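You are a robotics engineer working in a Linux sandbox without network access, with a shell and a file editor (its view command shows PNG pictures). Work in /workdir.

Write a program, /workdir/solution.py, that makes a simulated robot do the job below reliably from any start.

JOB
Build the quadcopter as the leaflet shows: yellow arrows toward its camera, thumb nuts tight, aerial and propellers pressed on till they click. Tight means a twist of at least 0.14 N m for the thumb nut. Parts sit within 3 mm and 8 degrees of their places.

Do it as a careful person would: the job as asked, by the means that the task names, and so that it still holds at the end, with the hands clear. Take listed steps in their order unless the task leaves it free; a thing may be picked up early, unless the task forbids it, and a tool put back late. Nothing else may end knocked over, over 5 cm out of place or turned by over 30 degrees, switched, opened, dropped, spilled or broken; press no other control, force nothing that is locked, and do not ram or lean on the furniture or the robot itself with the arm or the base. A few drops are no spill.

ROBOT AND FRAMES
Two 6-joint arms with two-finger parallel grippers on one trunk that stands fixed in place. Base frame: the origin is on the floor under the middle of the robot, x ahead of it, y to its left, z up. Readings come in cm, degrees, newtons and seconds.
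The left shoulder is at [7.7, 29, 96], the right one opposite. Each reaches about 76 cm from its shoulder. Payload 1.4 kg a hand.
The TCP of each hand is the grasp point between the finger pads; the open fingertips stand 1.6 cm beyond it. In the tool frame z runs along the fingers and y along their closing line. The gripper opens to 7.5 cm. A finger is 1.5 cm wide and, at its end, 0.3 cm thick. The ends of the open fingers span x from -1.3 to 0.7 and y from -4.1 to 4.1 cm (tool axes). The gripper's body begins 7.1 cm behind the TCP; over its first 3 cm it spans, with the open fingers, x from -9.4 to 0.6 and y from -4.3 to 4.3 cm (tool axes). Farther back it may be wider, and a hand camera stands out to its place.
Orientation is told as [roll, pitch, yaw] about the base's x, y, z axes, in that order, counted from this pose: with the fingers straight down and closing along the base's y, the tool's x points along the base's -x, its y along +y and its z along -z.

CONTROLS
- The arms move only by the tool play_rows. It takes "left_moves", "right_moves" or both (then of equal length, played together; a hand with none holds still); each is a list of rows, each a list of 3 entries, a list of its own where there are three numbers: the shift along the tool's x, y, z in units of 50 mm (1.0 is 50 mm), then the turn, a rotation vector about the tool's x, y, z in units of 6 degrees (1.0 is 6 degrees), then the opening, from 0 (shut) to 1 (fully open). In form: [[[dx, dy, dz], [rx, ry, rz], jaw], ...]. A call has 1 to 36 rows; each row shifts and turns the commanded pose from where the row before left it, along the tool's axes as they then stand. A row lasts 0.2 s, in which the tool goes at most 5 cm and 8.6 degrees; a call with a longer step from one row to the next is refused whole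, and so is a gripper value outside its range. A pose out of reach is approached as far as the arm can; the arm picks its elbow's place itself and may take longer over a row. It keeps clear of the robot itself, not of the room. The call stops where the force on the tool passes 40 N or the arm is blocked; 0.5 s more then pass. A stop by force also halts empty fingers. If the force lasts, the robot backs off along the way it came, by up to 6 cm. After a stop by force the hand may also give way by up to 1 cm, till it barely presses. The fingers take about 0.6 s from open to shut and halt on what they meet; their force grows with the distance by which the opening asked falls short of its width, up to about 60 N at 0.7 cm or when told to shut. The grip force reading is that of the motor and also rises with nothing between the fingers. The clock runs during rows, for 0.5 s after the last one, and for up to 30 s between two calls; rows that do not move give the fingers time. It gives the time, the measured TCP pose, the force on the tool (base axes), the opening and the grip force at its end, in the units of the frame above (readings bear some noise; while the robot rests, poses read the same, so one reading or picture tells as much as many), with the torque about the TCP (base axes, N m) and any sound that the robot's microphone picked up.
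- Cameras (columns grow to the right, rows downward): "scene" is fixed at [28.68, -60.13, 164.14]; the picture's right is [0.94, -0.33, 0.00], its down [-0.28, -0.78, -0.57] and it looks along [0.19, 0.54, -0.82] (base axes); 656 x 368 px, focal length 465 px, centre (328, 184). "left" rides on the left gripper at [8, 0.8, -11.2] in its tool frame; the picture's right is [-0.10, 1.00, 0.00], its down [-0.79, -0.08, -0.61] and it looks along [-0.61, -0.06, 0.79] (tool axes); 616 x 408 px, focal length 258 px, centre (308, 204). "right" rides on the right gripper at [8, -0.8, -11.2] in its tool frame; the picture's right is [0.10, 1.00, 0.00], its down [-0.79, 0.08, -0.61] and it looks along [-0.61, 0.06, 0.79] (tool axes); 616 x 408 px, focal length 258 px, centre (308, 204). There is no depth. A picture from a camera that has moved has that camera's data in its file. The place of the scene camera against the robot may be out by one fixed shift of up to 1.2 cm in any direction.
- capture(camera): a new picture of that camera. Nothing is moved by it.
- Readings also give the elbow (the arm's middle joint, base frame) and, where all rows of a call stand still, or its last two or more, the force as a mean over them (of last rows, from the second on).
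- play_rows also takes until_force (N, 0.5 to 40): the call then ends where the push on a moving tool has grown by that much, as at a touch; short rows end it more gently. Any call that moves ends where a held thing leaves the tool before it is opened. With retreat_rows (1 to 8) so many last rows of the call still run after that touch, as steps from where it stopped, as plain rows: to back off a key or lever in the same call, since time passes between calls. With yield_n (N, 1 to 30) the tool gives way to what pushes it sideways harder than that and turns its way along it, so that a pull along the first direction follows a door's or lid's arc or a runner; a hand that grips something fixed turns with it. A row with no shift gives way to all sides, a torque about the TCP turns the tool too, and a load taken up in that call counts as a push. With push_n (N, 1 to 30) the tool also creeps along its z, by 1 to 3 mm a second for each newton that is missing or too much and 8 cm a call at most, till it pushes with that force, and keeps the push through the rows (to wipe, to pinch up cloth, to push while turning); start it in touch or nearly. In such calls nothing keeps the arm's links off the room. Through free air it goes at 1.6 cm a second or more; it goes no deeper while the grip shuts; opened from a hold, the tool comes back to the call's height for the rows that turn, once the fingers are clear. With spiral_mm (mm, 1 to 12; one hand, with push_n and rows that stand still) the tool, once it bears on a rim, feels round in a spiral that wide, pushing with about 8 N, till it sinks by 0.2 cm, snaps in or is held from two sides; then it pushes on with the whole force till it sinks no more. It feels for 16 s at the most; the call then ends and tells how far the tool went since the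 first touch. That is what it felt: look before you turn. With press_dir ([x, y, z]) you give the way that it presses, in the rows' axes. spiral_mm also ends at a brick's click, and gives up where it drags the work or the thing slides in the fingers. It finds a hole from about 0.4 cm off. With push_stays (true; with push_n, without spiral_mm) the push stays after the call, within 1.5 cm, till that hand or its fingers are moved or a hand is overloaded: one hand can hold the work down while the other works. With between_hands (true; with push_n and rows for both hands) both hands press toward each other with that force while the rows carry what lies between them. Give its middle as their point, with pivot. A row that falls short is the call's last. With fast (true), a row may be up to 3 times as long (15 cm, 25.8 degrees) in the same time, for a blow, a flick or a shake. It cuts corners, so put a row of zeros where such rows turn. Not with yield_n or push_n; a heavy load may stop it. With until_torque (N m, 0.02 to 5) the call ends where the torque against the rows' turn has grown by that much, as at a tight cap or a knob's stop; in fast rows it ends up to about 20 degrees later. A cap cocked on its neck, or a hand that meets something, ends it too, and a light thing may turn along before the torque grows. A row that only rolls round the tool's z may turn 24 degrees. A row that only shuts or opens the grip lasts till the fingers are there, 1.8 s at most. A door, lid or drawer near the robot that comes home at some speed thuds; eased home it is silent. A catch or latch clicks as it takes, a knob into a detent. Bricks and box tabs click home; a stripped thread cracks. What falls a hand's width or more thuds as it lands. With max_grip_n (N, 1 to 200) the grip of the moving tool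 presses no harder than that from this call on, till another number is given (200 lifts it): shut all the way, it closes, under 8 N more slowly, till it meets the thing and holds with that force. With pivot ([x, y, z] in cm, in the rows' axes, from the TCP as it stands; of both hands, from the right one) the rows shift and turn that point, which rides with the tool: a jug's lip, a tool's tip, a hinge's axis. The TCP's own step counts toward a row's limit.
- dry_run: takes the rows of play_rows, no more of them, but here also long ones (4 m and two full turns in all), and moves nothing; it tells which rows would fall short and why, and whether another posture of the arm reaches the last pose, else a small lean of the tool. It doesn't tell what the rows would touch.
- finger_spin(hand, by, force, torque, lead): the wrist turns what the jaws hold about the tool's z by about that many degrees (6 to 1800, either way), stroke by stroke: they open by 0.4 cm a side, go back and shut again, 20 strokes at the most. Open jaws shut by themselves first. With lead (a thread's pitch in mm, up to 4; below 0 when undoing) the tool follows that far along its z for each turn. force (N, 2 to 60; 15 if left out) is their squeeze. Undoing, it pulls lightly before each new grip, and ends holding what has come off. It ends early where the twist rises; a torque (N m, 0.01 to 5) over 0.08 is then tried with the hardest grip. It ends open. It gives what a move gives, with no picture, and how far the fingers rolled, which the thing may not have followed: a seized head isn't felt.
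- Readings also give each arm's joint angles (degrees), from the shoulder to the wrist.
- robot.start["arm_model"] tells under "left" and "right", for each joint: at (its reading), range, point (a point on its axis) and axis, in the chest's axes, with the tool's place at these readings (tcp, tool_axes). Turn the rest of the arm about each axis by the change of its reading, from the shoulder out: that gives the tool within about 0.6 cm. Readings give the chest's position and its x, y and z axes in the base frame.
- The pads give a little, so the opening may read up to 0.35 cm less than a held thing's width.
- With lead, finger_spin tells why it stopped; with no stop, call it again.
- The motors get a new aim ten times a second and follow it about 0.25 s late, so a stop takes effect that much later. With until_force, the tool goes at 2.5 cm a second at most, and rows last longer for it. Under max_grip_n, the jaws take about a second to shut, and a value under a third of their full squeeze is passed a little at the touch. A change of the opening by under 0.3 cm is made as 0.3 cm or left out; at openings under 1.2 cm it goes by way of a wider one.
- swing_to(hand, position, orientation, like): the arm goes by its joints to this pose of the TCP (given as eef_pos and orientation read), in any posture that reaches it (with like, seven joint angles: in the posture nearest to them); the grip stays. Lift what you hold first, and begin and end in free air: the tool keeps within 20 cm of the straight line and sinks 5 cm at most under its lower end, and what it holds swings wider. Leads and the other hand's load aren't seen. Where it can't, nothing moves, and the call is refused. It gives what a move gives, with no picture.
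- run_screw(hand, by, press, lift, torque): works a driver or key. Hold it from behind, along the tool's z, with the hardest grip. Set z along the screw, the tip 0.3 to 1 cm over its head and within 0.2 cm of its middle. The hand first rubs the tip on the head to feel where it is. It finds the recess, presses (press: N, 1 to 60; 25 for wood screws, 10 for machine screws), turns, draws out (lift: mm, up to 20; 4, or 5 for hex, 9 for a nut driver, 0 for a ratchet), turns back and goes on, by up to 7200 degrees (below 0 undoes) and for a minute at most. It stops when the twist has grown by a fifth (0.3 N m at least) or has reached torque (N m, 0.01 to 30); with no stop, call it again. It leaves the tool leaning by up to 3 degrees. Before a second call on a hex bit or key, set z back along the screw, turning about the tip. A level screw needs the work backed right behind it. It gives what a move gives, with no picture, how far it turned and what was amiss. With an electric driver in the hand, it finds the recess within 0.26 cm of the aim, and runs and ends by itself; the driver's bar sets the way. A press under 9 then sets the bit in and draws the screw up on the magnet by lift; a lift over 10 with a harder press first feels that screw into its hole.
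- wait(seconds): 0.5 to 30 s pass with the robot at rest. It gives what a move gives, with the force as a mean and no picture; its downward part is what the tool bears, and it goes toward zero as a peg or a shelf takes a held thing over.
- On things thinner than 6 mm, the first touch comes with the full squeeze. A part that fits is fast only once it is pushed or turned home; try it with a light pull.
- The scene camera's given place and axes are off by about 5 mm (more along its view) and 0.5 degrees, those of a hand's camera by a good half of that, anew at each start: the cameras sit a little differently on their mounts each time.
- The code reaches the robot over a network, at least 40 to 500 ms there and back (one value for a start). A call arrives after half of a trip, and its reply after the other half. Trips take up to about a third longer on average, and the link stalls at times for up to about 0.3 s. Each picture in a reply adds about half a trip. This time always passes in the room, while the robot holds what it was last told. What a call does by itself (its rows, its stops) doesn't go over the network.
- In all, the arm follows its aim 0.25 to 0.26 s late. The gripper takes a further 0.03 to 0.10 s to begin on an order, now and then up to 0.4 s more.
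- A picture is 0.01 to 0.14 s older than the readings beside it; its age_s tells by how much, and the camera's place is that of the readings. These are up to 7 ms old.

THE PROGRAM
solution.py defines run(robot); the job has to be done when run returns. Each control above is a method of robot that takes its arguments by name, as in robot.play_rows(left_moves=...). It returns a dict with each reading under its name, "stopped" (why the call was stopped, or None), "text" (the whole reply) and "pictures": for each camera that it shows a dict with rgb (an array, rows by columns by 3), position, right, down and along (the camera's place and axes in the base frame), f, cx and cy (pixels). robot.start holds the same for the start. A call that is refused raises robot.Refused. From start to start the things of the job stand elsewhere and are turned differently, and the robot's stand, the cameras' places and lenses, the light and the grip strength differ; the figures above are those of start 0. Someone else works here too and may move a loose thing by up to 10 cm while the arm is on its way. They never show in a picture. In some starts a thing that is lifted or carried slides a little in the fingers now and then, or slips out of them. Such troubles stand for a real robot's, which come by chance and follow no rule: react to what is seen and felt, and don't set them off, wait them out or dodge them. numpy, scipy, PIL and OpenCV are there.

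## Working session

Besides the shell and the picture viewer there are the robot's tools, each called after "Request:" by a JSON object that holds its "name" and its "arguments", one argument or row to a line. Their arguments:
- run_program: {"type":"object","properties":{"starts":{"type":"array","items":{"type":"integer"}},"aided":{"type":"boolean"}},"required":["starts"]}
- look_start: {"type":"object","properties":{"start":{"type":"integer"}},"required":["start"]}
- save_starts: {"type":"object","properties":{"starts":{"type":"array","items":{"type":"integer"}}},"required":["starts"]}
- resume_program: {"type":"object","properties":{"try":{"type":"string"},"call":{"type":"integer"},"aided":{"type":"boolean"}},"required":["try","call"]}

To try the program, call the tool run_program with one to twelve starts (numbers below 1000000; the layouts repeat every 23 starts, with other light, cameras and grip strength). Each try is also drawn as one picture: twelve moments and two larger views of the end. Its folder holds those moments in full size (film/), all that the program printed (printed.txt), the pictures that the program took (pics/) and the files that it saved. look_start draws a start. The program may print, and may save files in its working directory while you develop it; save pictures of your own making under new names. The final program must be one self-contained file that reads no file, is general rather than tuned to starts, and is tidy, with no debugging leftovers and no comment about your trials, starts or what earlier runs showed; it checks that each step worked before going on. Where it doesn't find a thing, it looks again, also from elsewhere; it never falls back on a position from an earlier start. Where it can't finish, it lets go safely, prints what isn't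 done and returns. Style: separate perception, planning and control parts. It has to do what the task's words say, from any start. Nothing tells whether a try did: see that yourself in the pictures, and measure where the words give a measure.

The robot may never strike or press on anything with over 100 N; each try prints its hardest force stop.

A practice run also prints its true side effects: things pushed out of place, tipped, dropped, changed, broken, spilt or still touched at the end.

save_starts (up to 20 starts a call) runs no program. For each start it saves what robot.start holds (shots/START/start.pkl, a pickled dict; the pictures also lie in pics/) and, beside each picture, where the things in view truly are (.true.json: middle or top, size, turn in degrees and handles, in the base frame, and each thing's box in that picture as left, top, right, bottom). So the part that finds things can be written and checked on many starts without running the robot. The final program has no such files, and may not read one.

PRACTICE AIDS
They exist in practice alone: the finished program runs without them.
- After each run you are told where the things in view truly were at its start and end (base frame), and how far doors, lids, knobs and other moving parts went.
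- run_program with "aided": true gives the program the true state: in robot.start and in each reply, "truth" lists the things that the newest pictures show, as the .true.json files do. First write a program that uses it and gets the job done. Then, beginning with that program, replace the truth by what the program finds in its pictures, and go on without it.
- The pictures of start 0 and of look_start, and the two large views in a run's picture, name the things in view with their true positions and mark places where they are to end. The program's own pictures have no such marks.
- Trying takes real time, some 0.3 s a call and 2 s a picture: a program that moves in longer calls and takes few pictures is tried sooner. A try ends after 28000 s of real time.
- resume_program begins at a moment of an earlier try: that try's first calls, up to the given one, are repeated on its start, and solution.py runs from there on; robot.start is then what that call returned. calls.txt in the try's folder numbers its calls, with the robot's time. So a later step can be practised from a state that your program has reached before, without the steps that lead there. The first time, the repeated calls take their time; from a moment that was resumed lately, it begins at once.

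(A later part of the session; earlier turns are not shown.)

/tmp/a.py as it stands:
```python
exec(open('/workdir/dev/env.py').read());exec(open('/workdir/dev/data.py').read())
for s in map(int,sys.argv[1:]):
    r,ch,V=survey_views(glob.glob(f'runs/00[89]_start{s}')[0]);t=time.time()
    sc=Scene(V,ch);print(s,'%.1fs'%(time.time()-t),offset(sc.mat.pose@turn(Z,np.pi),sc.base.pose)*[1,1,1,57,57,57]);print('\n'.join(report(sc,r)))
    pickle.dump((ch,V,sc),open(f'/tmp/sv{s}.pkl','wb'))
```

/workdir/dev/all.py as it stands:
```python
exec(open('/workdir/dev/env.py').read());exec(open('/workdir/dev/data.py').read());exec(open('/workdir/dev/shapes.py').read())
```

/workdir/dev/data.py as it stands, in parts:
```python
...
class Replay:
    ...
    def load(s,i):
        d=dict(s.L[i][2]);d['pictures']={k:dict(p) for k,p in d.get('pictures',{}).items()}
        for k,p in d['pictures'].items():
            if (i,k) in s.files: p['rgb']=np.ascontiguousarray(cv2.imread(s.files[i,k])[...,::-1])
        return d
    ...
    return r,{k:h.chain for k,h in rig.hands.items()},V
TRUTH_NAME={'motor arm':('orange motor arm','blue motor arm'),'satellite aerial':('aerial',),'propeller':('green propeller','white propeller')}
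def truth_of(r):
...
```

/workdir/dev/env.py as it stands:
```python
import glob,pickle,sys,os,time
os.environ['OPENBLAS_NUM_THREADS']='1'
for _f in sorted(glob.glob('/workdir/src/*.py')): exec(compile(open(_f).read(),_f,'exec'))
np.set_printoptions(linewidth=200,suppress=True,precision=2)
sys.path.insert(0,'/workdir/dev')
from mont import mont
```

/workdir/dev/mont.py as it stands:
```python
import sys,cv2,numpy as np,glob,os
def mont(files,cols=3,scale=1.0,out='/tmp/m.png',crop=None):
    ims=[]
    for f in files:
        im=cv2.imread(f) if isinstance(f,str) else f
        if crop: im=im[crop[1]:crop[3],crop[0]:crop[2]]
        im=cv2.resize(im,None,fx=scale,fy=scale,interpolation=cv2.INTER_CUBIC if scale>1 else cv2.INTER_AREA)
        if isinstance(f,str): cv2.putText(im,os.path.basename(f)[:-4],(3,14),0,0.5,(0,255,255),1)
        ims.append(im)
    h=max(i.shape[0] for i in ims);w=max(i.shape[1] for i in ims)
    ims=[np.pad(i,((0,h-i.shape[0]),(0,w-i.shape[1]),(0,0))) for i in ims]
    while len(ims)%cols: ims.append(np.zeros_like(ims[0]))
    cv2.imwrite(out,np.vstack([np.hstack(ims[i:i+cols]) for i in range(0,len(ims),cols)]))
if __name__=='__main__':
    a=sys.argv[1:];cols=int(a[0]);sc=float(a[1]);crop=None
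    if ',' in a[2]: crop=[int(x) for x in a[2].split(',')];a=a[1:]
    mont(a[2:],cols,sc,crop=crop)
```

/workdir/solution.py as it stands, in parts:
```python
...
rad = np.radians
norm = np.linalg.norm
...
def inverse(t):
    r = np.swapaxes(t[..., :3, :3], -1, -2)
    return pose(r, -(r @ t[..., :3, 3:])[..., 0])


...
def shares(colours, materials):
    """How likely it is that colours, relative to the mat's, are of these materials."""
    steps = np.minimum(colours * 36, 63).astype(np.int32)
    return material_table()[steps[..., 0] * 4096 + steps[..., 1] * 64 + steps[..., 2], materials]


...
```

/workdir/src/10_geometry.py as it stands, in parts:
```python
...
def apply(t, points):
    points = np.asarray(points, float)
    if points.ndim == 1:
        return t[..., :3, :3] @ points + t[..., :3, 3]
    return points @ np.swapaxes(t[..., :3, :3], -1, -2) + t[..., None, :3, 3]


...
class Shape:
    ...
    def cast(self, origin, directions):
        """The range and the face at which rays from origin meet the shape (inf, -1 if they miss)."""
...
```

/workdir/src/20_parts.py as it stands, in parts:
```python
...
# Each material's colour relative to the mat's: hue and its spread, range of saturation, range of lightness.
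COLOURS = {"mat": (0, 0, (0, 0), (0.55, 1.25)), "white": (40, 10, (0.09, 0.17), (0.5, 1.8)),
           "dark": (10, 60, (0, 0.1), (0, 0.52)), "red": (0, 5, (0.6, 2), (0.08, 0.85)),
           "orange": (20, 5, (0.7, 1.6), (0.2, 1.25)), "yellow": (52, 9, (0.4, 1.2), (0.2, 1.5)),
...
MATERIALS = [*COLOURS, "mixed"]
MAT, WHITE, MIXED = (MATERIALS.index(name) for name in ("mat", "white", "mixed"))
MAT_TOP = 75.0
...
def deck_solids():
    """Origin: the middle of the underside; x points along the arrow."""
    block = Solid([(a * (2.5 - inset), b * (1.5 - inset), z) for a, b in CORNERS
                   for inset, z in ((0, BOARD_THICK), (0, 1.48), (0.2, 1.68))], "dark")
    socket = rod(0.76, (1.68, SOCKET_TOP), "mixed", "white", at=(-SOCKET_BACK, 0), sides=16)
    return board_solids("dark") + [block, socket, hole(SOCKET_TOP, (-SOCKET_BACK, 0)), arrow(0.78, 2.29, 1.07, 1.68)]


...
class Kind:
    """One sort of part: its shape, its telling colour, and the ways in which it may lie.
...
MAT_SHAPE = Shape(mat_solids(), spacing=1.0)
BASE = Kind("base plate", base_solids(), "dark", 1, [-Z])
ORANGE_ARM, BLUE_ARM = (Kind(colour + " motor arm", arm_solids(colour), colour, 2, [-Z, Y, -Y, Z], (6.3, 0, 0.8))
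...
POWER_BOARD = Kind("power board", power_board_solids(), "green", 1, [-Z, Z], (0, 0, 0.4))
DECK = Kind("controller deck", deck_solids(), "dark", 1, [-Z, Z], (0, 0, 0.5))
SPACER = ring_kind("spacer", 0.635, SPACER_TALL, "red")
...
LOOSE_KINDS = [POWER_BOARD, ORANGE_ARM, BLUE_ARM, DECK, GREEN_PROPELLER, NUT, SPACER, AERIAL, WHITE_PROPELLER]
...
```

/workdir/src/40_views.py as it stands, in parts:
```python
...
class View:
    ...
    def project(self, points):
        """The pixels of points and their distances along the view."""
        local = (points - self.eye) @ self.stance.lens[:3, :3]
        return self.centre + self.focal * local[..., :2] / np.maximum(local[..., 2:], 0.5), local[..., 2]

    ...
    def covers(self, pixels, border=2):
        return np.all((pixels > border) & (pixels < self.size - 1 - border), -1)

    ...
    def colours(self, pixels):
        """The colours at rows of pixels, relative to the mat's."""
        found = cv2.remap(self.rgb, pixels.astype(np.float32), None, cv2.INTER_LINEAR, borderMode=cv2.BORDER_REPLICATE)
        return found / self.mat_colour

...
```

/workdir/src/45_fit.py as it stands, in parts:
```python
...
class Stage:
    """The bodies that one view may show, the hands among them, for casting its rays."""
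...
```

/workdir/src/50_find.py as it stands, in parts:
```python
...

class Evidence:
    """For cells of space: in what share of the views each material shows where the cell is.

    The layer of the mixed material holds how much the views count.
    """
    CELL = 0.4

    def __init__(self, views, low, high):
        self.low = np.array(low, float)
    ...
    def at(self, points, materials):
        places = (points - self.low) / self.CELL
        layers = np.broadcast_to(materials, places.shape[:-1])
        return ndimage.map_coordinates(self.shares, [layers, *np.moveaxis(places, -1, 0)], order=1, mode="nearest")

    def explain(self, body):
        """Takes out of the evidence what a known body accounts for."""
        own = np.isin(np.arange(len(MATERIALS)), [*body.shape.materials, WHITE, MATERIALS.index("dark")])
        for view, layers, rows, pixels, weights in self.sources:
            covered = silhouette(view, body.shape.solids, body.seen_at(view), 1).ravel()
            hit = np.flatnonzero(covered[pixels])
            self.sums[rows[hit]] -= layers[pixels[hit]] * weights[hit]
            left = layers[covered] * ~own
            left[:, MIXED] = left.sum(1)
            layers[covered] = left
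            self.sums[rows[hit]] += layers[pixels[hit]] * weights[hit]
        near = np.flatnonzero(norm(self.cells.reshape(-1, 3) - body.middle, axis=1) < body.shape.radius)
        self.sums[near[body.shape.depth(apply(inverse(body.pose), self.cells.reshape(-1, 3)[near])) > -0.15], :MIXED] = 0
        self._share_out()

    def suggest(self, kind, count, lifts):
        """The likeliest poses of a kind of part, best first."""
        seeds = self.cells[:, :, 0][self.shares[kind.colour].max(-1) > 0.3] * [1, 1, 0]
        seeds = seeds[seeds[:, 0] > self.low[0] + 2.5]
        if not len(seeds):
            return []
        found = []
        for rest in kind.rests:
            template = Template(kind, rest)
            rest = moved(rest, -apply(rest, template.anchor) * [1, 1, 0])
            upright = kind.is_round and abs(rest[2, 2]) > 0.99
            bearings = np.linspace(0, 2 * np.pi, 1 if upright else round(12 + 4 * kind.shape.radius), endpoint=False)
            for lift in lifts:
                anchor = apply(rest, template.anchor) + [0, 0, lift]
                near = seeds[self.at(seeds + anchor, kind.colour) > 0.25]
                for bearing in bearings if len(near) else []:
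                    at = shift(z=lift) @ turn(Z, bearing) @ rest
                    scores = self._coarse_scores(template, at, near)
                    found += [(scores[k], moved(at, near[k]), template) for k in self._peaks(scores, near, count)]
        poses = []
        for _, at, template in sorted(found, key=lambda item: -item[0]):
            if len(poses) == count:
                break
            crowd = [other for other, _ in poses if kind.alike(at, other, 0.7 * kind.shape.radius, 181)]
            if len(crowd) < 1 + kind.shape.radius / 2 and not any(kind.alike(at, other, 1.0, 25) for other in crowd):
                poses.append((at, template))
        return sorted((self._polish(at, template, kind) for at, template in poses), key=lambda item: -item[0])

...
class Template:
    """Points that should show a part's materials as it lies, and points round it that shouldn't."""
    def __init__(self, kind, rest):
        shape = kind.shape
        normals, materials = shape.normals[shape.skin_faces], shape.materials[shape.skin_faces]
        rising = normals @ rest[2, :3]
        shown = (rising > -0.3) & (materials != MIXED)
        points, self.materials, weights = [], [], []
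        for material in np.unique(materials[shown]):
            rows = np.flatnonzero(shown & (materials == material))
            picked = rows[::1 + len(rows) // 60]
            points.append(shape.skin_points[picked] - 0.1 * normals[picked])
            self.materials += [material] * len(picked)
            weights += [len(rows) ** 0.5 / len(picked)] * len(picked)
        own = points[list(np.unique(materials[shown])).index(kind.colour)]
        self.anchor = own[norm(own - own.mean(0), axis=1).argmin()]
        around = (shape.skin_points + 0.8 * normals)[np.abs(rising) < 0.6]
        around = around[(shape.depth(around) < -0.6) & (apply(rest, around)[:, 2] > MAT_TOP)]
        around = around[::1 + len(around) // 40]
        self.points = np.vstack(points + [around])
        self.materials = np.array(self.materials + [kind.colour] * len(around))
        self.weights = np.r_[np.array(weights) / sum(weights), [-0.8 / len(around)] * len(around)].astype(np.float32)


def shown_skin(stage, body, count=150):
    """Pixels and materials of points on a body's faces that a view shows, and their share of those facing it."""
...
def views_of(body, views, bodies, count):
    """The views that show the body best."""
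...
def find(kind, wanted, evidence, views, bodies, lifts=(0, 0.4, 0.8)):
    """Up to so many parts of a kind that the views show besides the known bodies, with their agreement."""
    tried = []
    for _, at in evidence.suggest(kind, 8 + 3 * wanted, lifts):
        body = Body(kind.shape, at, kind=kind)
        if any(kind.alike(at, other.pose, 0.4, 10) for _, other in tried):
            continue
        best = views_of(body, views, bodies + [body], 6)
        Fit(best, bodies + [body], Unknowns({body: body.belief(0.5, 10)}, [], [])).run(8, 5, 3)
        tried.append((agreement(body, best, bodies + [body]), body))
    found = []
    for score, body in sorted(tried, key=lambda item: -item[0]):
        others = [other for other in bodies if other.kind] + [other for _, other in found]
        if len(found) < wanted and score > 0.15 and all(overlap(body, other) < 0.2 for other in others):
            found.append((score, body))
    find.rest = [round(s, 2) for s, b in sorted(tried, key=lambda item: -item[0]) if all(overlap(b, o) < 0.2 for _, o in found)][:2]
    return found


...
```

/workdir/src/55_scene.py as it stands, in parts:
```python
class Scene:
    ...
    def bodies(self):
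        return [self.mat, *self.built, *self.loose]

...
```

View /tmp/m.png

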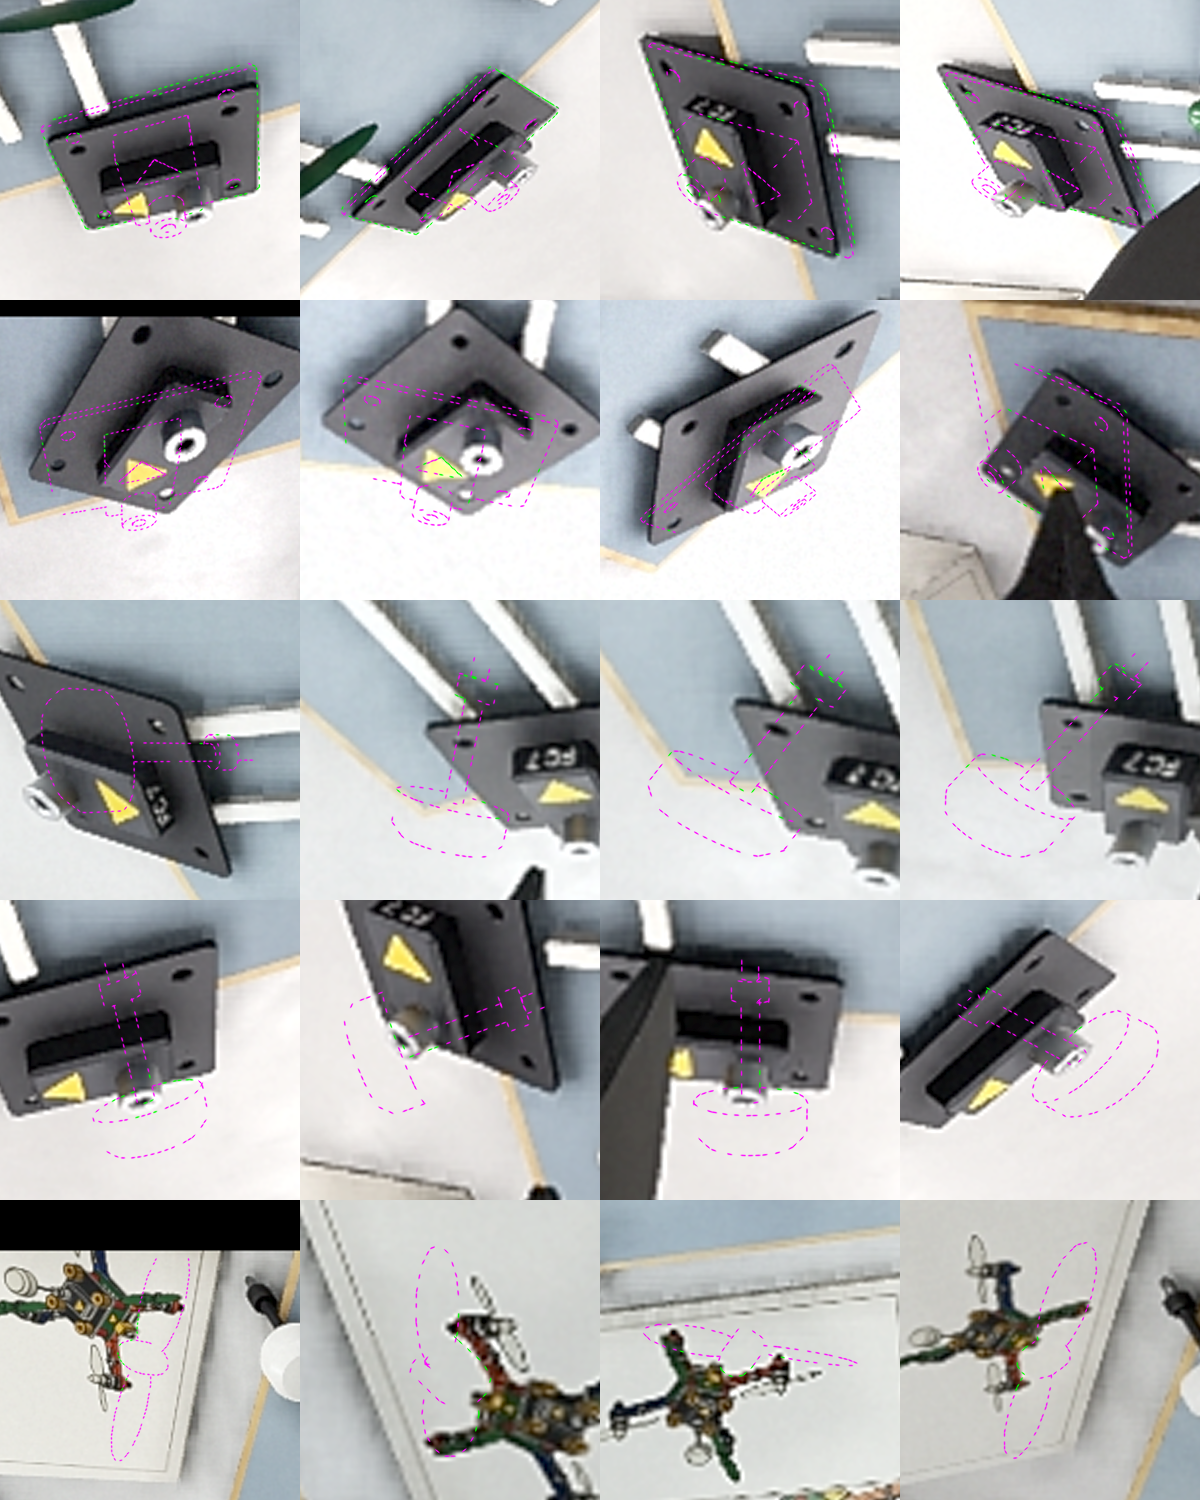

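```bash
cd /workdir && cat > /tmp/d.py <<'EOF'
exec(open('/workdir/dev/env.py').read());exec(open('/workdir/dev/data.py').read())
K={k.name:k for k in LOOSE_KINDS+[BASE]}
D={}
for s in (0,1,6,7,8,9,10,11):
    ch,V,sc=pickle.load(open(f'/tmp/sv{s}.pkl','rb'))
    for b in sc.bodies:
        if b.kind: b.kind=K[b.kind.name];b.shape=b.kind.shape
    for b in sc.built+sc.loose:
        if b.kind.name not in('base plate','controller deck','aerial','white propeller'): continue
        if b in sc.scores and sc.scores[b][0]<0.2: continue
        for v in views_of(b,V,sc.bodies,6):
            px,m,_=shown_skin(Stage(v,sc.bodies),b,300)
            if not len(px): continue
            c=v.colours(px[None])[0]
            for mm in (WHITE,MATERIALS.index('dark')): D.setdefault((b.kind.name,MATERIALS[mm],s),[]).append(c[m==mm])
    for v in V:
        P=apply(sc.mat.pose,sc.bare[::7]);px,z=v.project(P);ok=v.covers(px)&(z>3)&(norm(P-v.eye,axis=1)<40);px=px[ok]
        if len(px)<3: continue
        met=Stage(v,sc.bodies).cast(px)[1]
        if (met==0).any(): D.setdefault(('mat','mat',s),[]).append(v.colours(px[met==0][None])[0])
for k in sorted(D):
    c=np.vstack(D[k])
    if len(c)<60: continue
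    L=c.mean(1);t=((2*c[:,0]-c[:,1]-c[:,2])/6**.5+1j*(c[:,1]-c[:,2])/2**.5)/(L+.15)
    print(k,len(c),'L',np.percentile(L,[5,25,50,75,95]),'sat',np.percentile((t*np.exp(-1j*rad(35))).real,[10,50,90]),'x',np.percentile((t*np.exp(-1j*rad(35))).imag,[10,50,90]))
EOF
python3 /tmp/d.py
```

```text
('aerial', 'dark', 0) 257 L [0.02 0.09 0.2  0.29 0.45] sat [-0.09 -0.02  0.04] x [-0.05 -0.02 -0.  ]
('aerial', 'dark', 1) 178 L [0.01 0.08 0.18 0.4  0.75] sat [0.03 0.09 0.12] x [-0.04 -0.02 -0.01]
('aerial', 'dark', 8) 161 L [0.05 0.12 0.2  0.34 0.63] sat [-0.02  0.02  0.09] x [-0.03 -0.    0.01]
('aerial', 'dark', 9) 282 L [0.04 0.17 0.26 0.36 0.7 ] sat [-0.12 -0.04  0.04] x [-0.02  0.    0.02]
('aerial', 'white', 0) 1153 L [0.52 1.22 1.42 1.51 1.63] sat [0.07 0.13 0.15] x [-0.02 -0.01  0.01]
('aerial', 'white', 1) 1182 L [0.73 1.17 1.33 1.46 1.63] sat [0.1  0.12 0.14] x [-0.02 -0.02 -0.01]
('aerial', 'white', 8) 1124 L [0.62 1.1  1.25 1.41 1.56] sat [0.08 0.11 0.12] x [-0.03 -0.02 -0.01]
('aerial', 'white', 9) 1201 L [0.4  0.69 1.22 1.36 1.46] sat [0.02 0.11 0.17] x [-0.03 -0.01  0.  ]
('base plate', 'dark', 0) 1063 L [0.15 0.32 0.36 0.42 0.5 ] sat [-0.01  0.05  0.07] x [-0.05 -0.04 -0.02]
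('base plate', 'dark', 1) 1038 L [0.16 0.3  0.34 0.38 0.45] sat [0.   0.06 0.08] x [-0.04 -0.03 -0.01]
('base plate', 'dark', 6) 1016 L [0.12 0.31 0.37 0.43 0.5 ] sat [-0.    0.06  0.08] x [-0.04 -0.03 -0.  ]
('base plate', 'dark', 7) 1027 L [0.12 0.33 0.39 0.46 0.6 ] sat [-0.    0.06  0.07] x [-0.04 -0.03 -0.02]
('base plate', 'dark', 8) 1006 L [0.17 0.33 0.39 0.47 0.56] sat [0.03 0.08 0.1 ] x [-0.04 -0.03 -0.01]
('base plate', 'dark', 9) 1063 L [0.13 0.31 0.36 0.41 0.49] sat [-0.01  0.04  0.07] x [-0.04 -0.03 -0.01]
('base plate', 'dark', 10) 961 L [0.19 0.32 0.36 0.41 0.51] sat [0.01 0.06 0.08] x [-0.05 -0.03 -0.01]
('base plate', 'dark', 11) 1050 L [0.21 0.33 0.38 0.45 0.57] sat [0.01 0.05 0.07] x [-0.04 -0.03 -0.01]
('controller deck', 'dark', 0) 1165 L [0.08 0.27 0.34 0.39 0.58] sat [-0.03  0.03  0.05] x [-0.05 -0.04 -0.01]
('controller deck', 'dark', 8) 1182 L [0.06 0.29 0.38 0.5  0.82] sat [0.02 0.06 0.09] x [-0.04 -0.03 -0.  ]
('controller deck', 'dark', 9) 1248 L [0.09 0.22 0.31 0.37 0.63] sat [-0.03  0.03  0.06] x [-0.04 -0.03 -0.01]
('controller deck', 'dark', 11) 1209 L [0.12 0.27 0.35 0.43 0.68] sat [-0.01  0.04  0.07] x [-0.04 -0.03 -0.01]
('mat', 'mat', 0) 1811 L [0.58 0.9  1.01 1.08 1.16] sat [-0.03 -0.    0.02] x [-0.01  0.    0.01]
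('mat', 'mat', 1) 1795 L [0.56 0.88 1.01 1.08 1.16] sat [-0.03 -0.01  0.01] x [-0.01  0.    0.01]
('mat', 'mat', 6) 1878 L [0.56 0.91 1.   1.07 1.15] sat [-0.02 -0.    0.02] x [-0.01  0.    0.01]
('mat', 'mat', 7) 1820 L [0.56 0.89 1.   1.06 1.15] sat [-0.02 -0.    0.02] x [-0.01  0.    0.01]
('mat', 'mat', 8) 1730 L [0.56 0.91 1.02 1.09 1.19] sat [-0.02 -0.    0.02] x [-0.01  0.    0.01]
('mat', 'mat', 9) 1785 L [0.54 0.9  1.   1.06 1.16] sat [-0.03  0.    0.02] x [-0.01 -0.    0.01]
('mat', 'mat', 10) 1787 L [0.49 0.9  1.01 1.06 1.12] sat [-0.02 -0.    0.02] x [-0.01  0.    0.01]
('mat', 'mat', 11) 1810 L [0.57 0.91 1.01 1.06 1.14] sat [-0.03 -0.    0.02] x [-0.01  0.    0.01]
('white propeller', 'white', 0) 1973 L [0.32 0.76 1.14 1.3  1.39] sat [0.04 0.12 0.14] x [-0.02 -0.02 -0.  ]
('white propeller', 'white', 1) 2168 L [0.59 1.11 1.31 1.46 1.61] sat [0.08 0.11 0.12] x [-0.04 -0.02 -0.01]
('white propeller', 'white', 7) 1976 L [0.63 0.9  1.12 1.28 1.45] sat [0.08 0.11 0.14] x [-0.02 -0.02 -0.01]
('white propeller', 'white', 8) 1893 L [0.56 1.03 1.32 1.51 1.66] sat [0.09 0.11 0.14] x [-0.03 -0.02 -0.01]
('white propeller', 'white', 9) 1363 L [0.77 1.28 1.35 1.39 1.44] sat [0.07 0.1  0.12] x [-0.02 -0.02 -0.  ]
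('white propeller', 'white', 10) 1086 L [0.38 0.56 1.03 1.37 1.45] sat [0.01 0.1  0.12] x [-0.02 -0.02 -0.  ]
('white propeller', 'white', 11) 2709 L [0.9  1.31 1.43 1.49 1.58] sat [0.1  0.11 0.14] x [-0.03 -0.03 -0.02]
```

```bash
cd /workdir && python3 - <<'EOF'
import re
p='src/20_parts.py';s=open(p).read()
s=s.replace('''"white": (40, 10, (0.09, 0.17), (0.5, 1.8)),
           "dark": (10, 60, (0, 0.1), (0, 0.52)),''','''"white": (27, 10, (0.09, 0.16), (0.55, 1.8)),
           "dark": (5, 20, (0.04, 0.11), (0, 0.7)),''')
s=s.replace('''DECK = Kind("controller deck", deck_solids(), "dark", 1, [-Z, Z], (0, 0, 0.5))''','''DECK = Kind("controller deck", deck_solids(), "dark", 1, [-Z, Z], (0, 0, 0.5))''')
open(p,'w').write(s)
p='src/50_find.py';s=open(p).read()
s=s.replace('''        seeds = self.cells[:, :, 0][self.shares[kind.colour].max(-1) > 0.3] * [1, 1, 0]
        seeds = seeds[seeds[:, 0] > self.low[0] + 2.5]
        if not len(seeds):
            return []
        found = []
        for rest in kind.rests:
            template = Template(kind, rest)
''','''        found = []
        for rest in kind.rests:
            template = Template(kind, rest)
            seeds = self.cells[:, :, 0][self.shares[template.mark].max(-1) > 0.25] * [1, 1, 0]
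            seeds = seeds[beyond_mat(mat, seeds) < (0.5 if template.mark == WHITE else 5)]
            if not len(seeds):
                continue
''')
s=s.replace("def suggest(self, kind, count, lifts):","def suggest(self, kind, count, mat, lifts):")
s=s.replace("near = seeds[self.at(seeds + anchor, kind.colour) > 0.25]","near = seeds[self.at(seeds + anchor, template.mark) > 0.2]")
s=s.replace('''        own = points[list(np.unique(materials[shown])).index(kind.colour)]
''','''        self.mark = YELLOW if YELLOW in self.materials else kind.colour
        own = points[list(np.unique(self.materials)).index(self.mark)]
''')
s=s.replace("weights += [len(rows) ** 0.5 / len(picked)] * len(picked)","weights += [len(rows) ** 0.3 / len(picked)] * len(picked)")
s=s.replace("evidence.suggest(kind, 8 + 3 * wanted, lifts)","evidence.suggest(kind, 8 + 3 * wanted, bodies[0], lifts)")
s=s.replace('''class Evidence:''','''def beyond_mat(mat, points):
    """How far points lie beyond the mat's edge; what lies beyond its near edge counts five times."""
    x, y, _ = apply(inverse(mat.pose), points).T
    return np.maximum(np.maximum(x - mat.shape.high[0], 5 * (mat.shape.low[0] - x)), np.abs(y) - mat.shape.high[1])


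class Evidence:''')
open(p,'w').write(s)
p='src/20_parts.py';s=open(p).read()
s=s.replace('MAT, WHITE, MIXED = (MATERIALS.index(name) for name in ("mat", "white", "mixed"))','MAT, WHITE, DARK, YELLOW, MIXED = (MATERIALS.index(name) for name in ("mat", "white", "dark", "yellow", "mixed"))')
open(p,'w').write(s)
EOF
sed -i 's/WHITE, MATERIALS.index("dark")\]/WHITE, DARK]/' src/50_find.py
(python3 /tmp/a.py 0 1 2 3 4 5 > /tmp/a0.txt 2>&1 &) ; (python3 /tmp/a.py 6 7 8 9 10 11 > /tmp/a1.txt 2>&1 &); tail -20 solution.py | head -5
```

```text
        return call
    def dump(self):
        pickle.dump(self.log, open("log.pkl", "wb"))

def run(robot):
```

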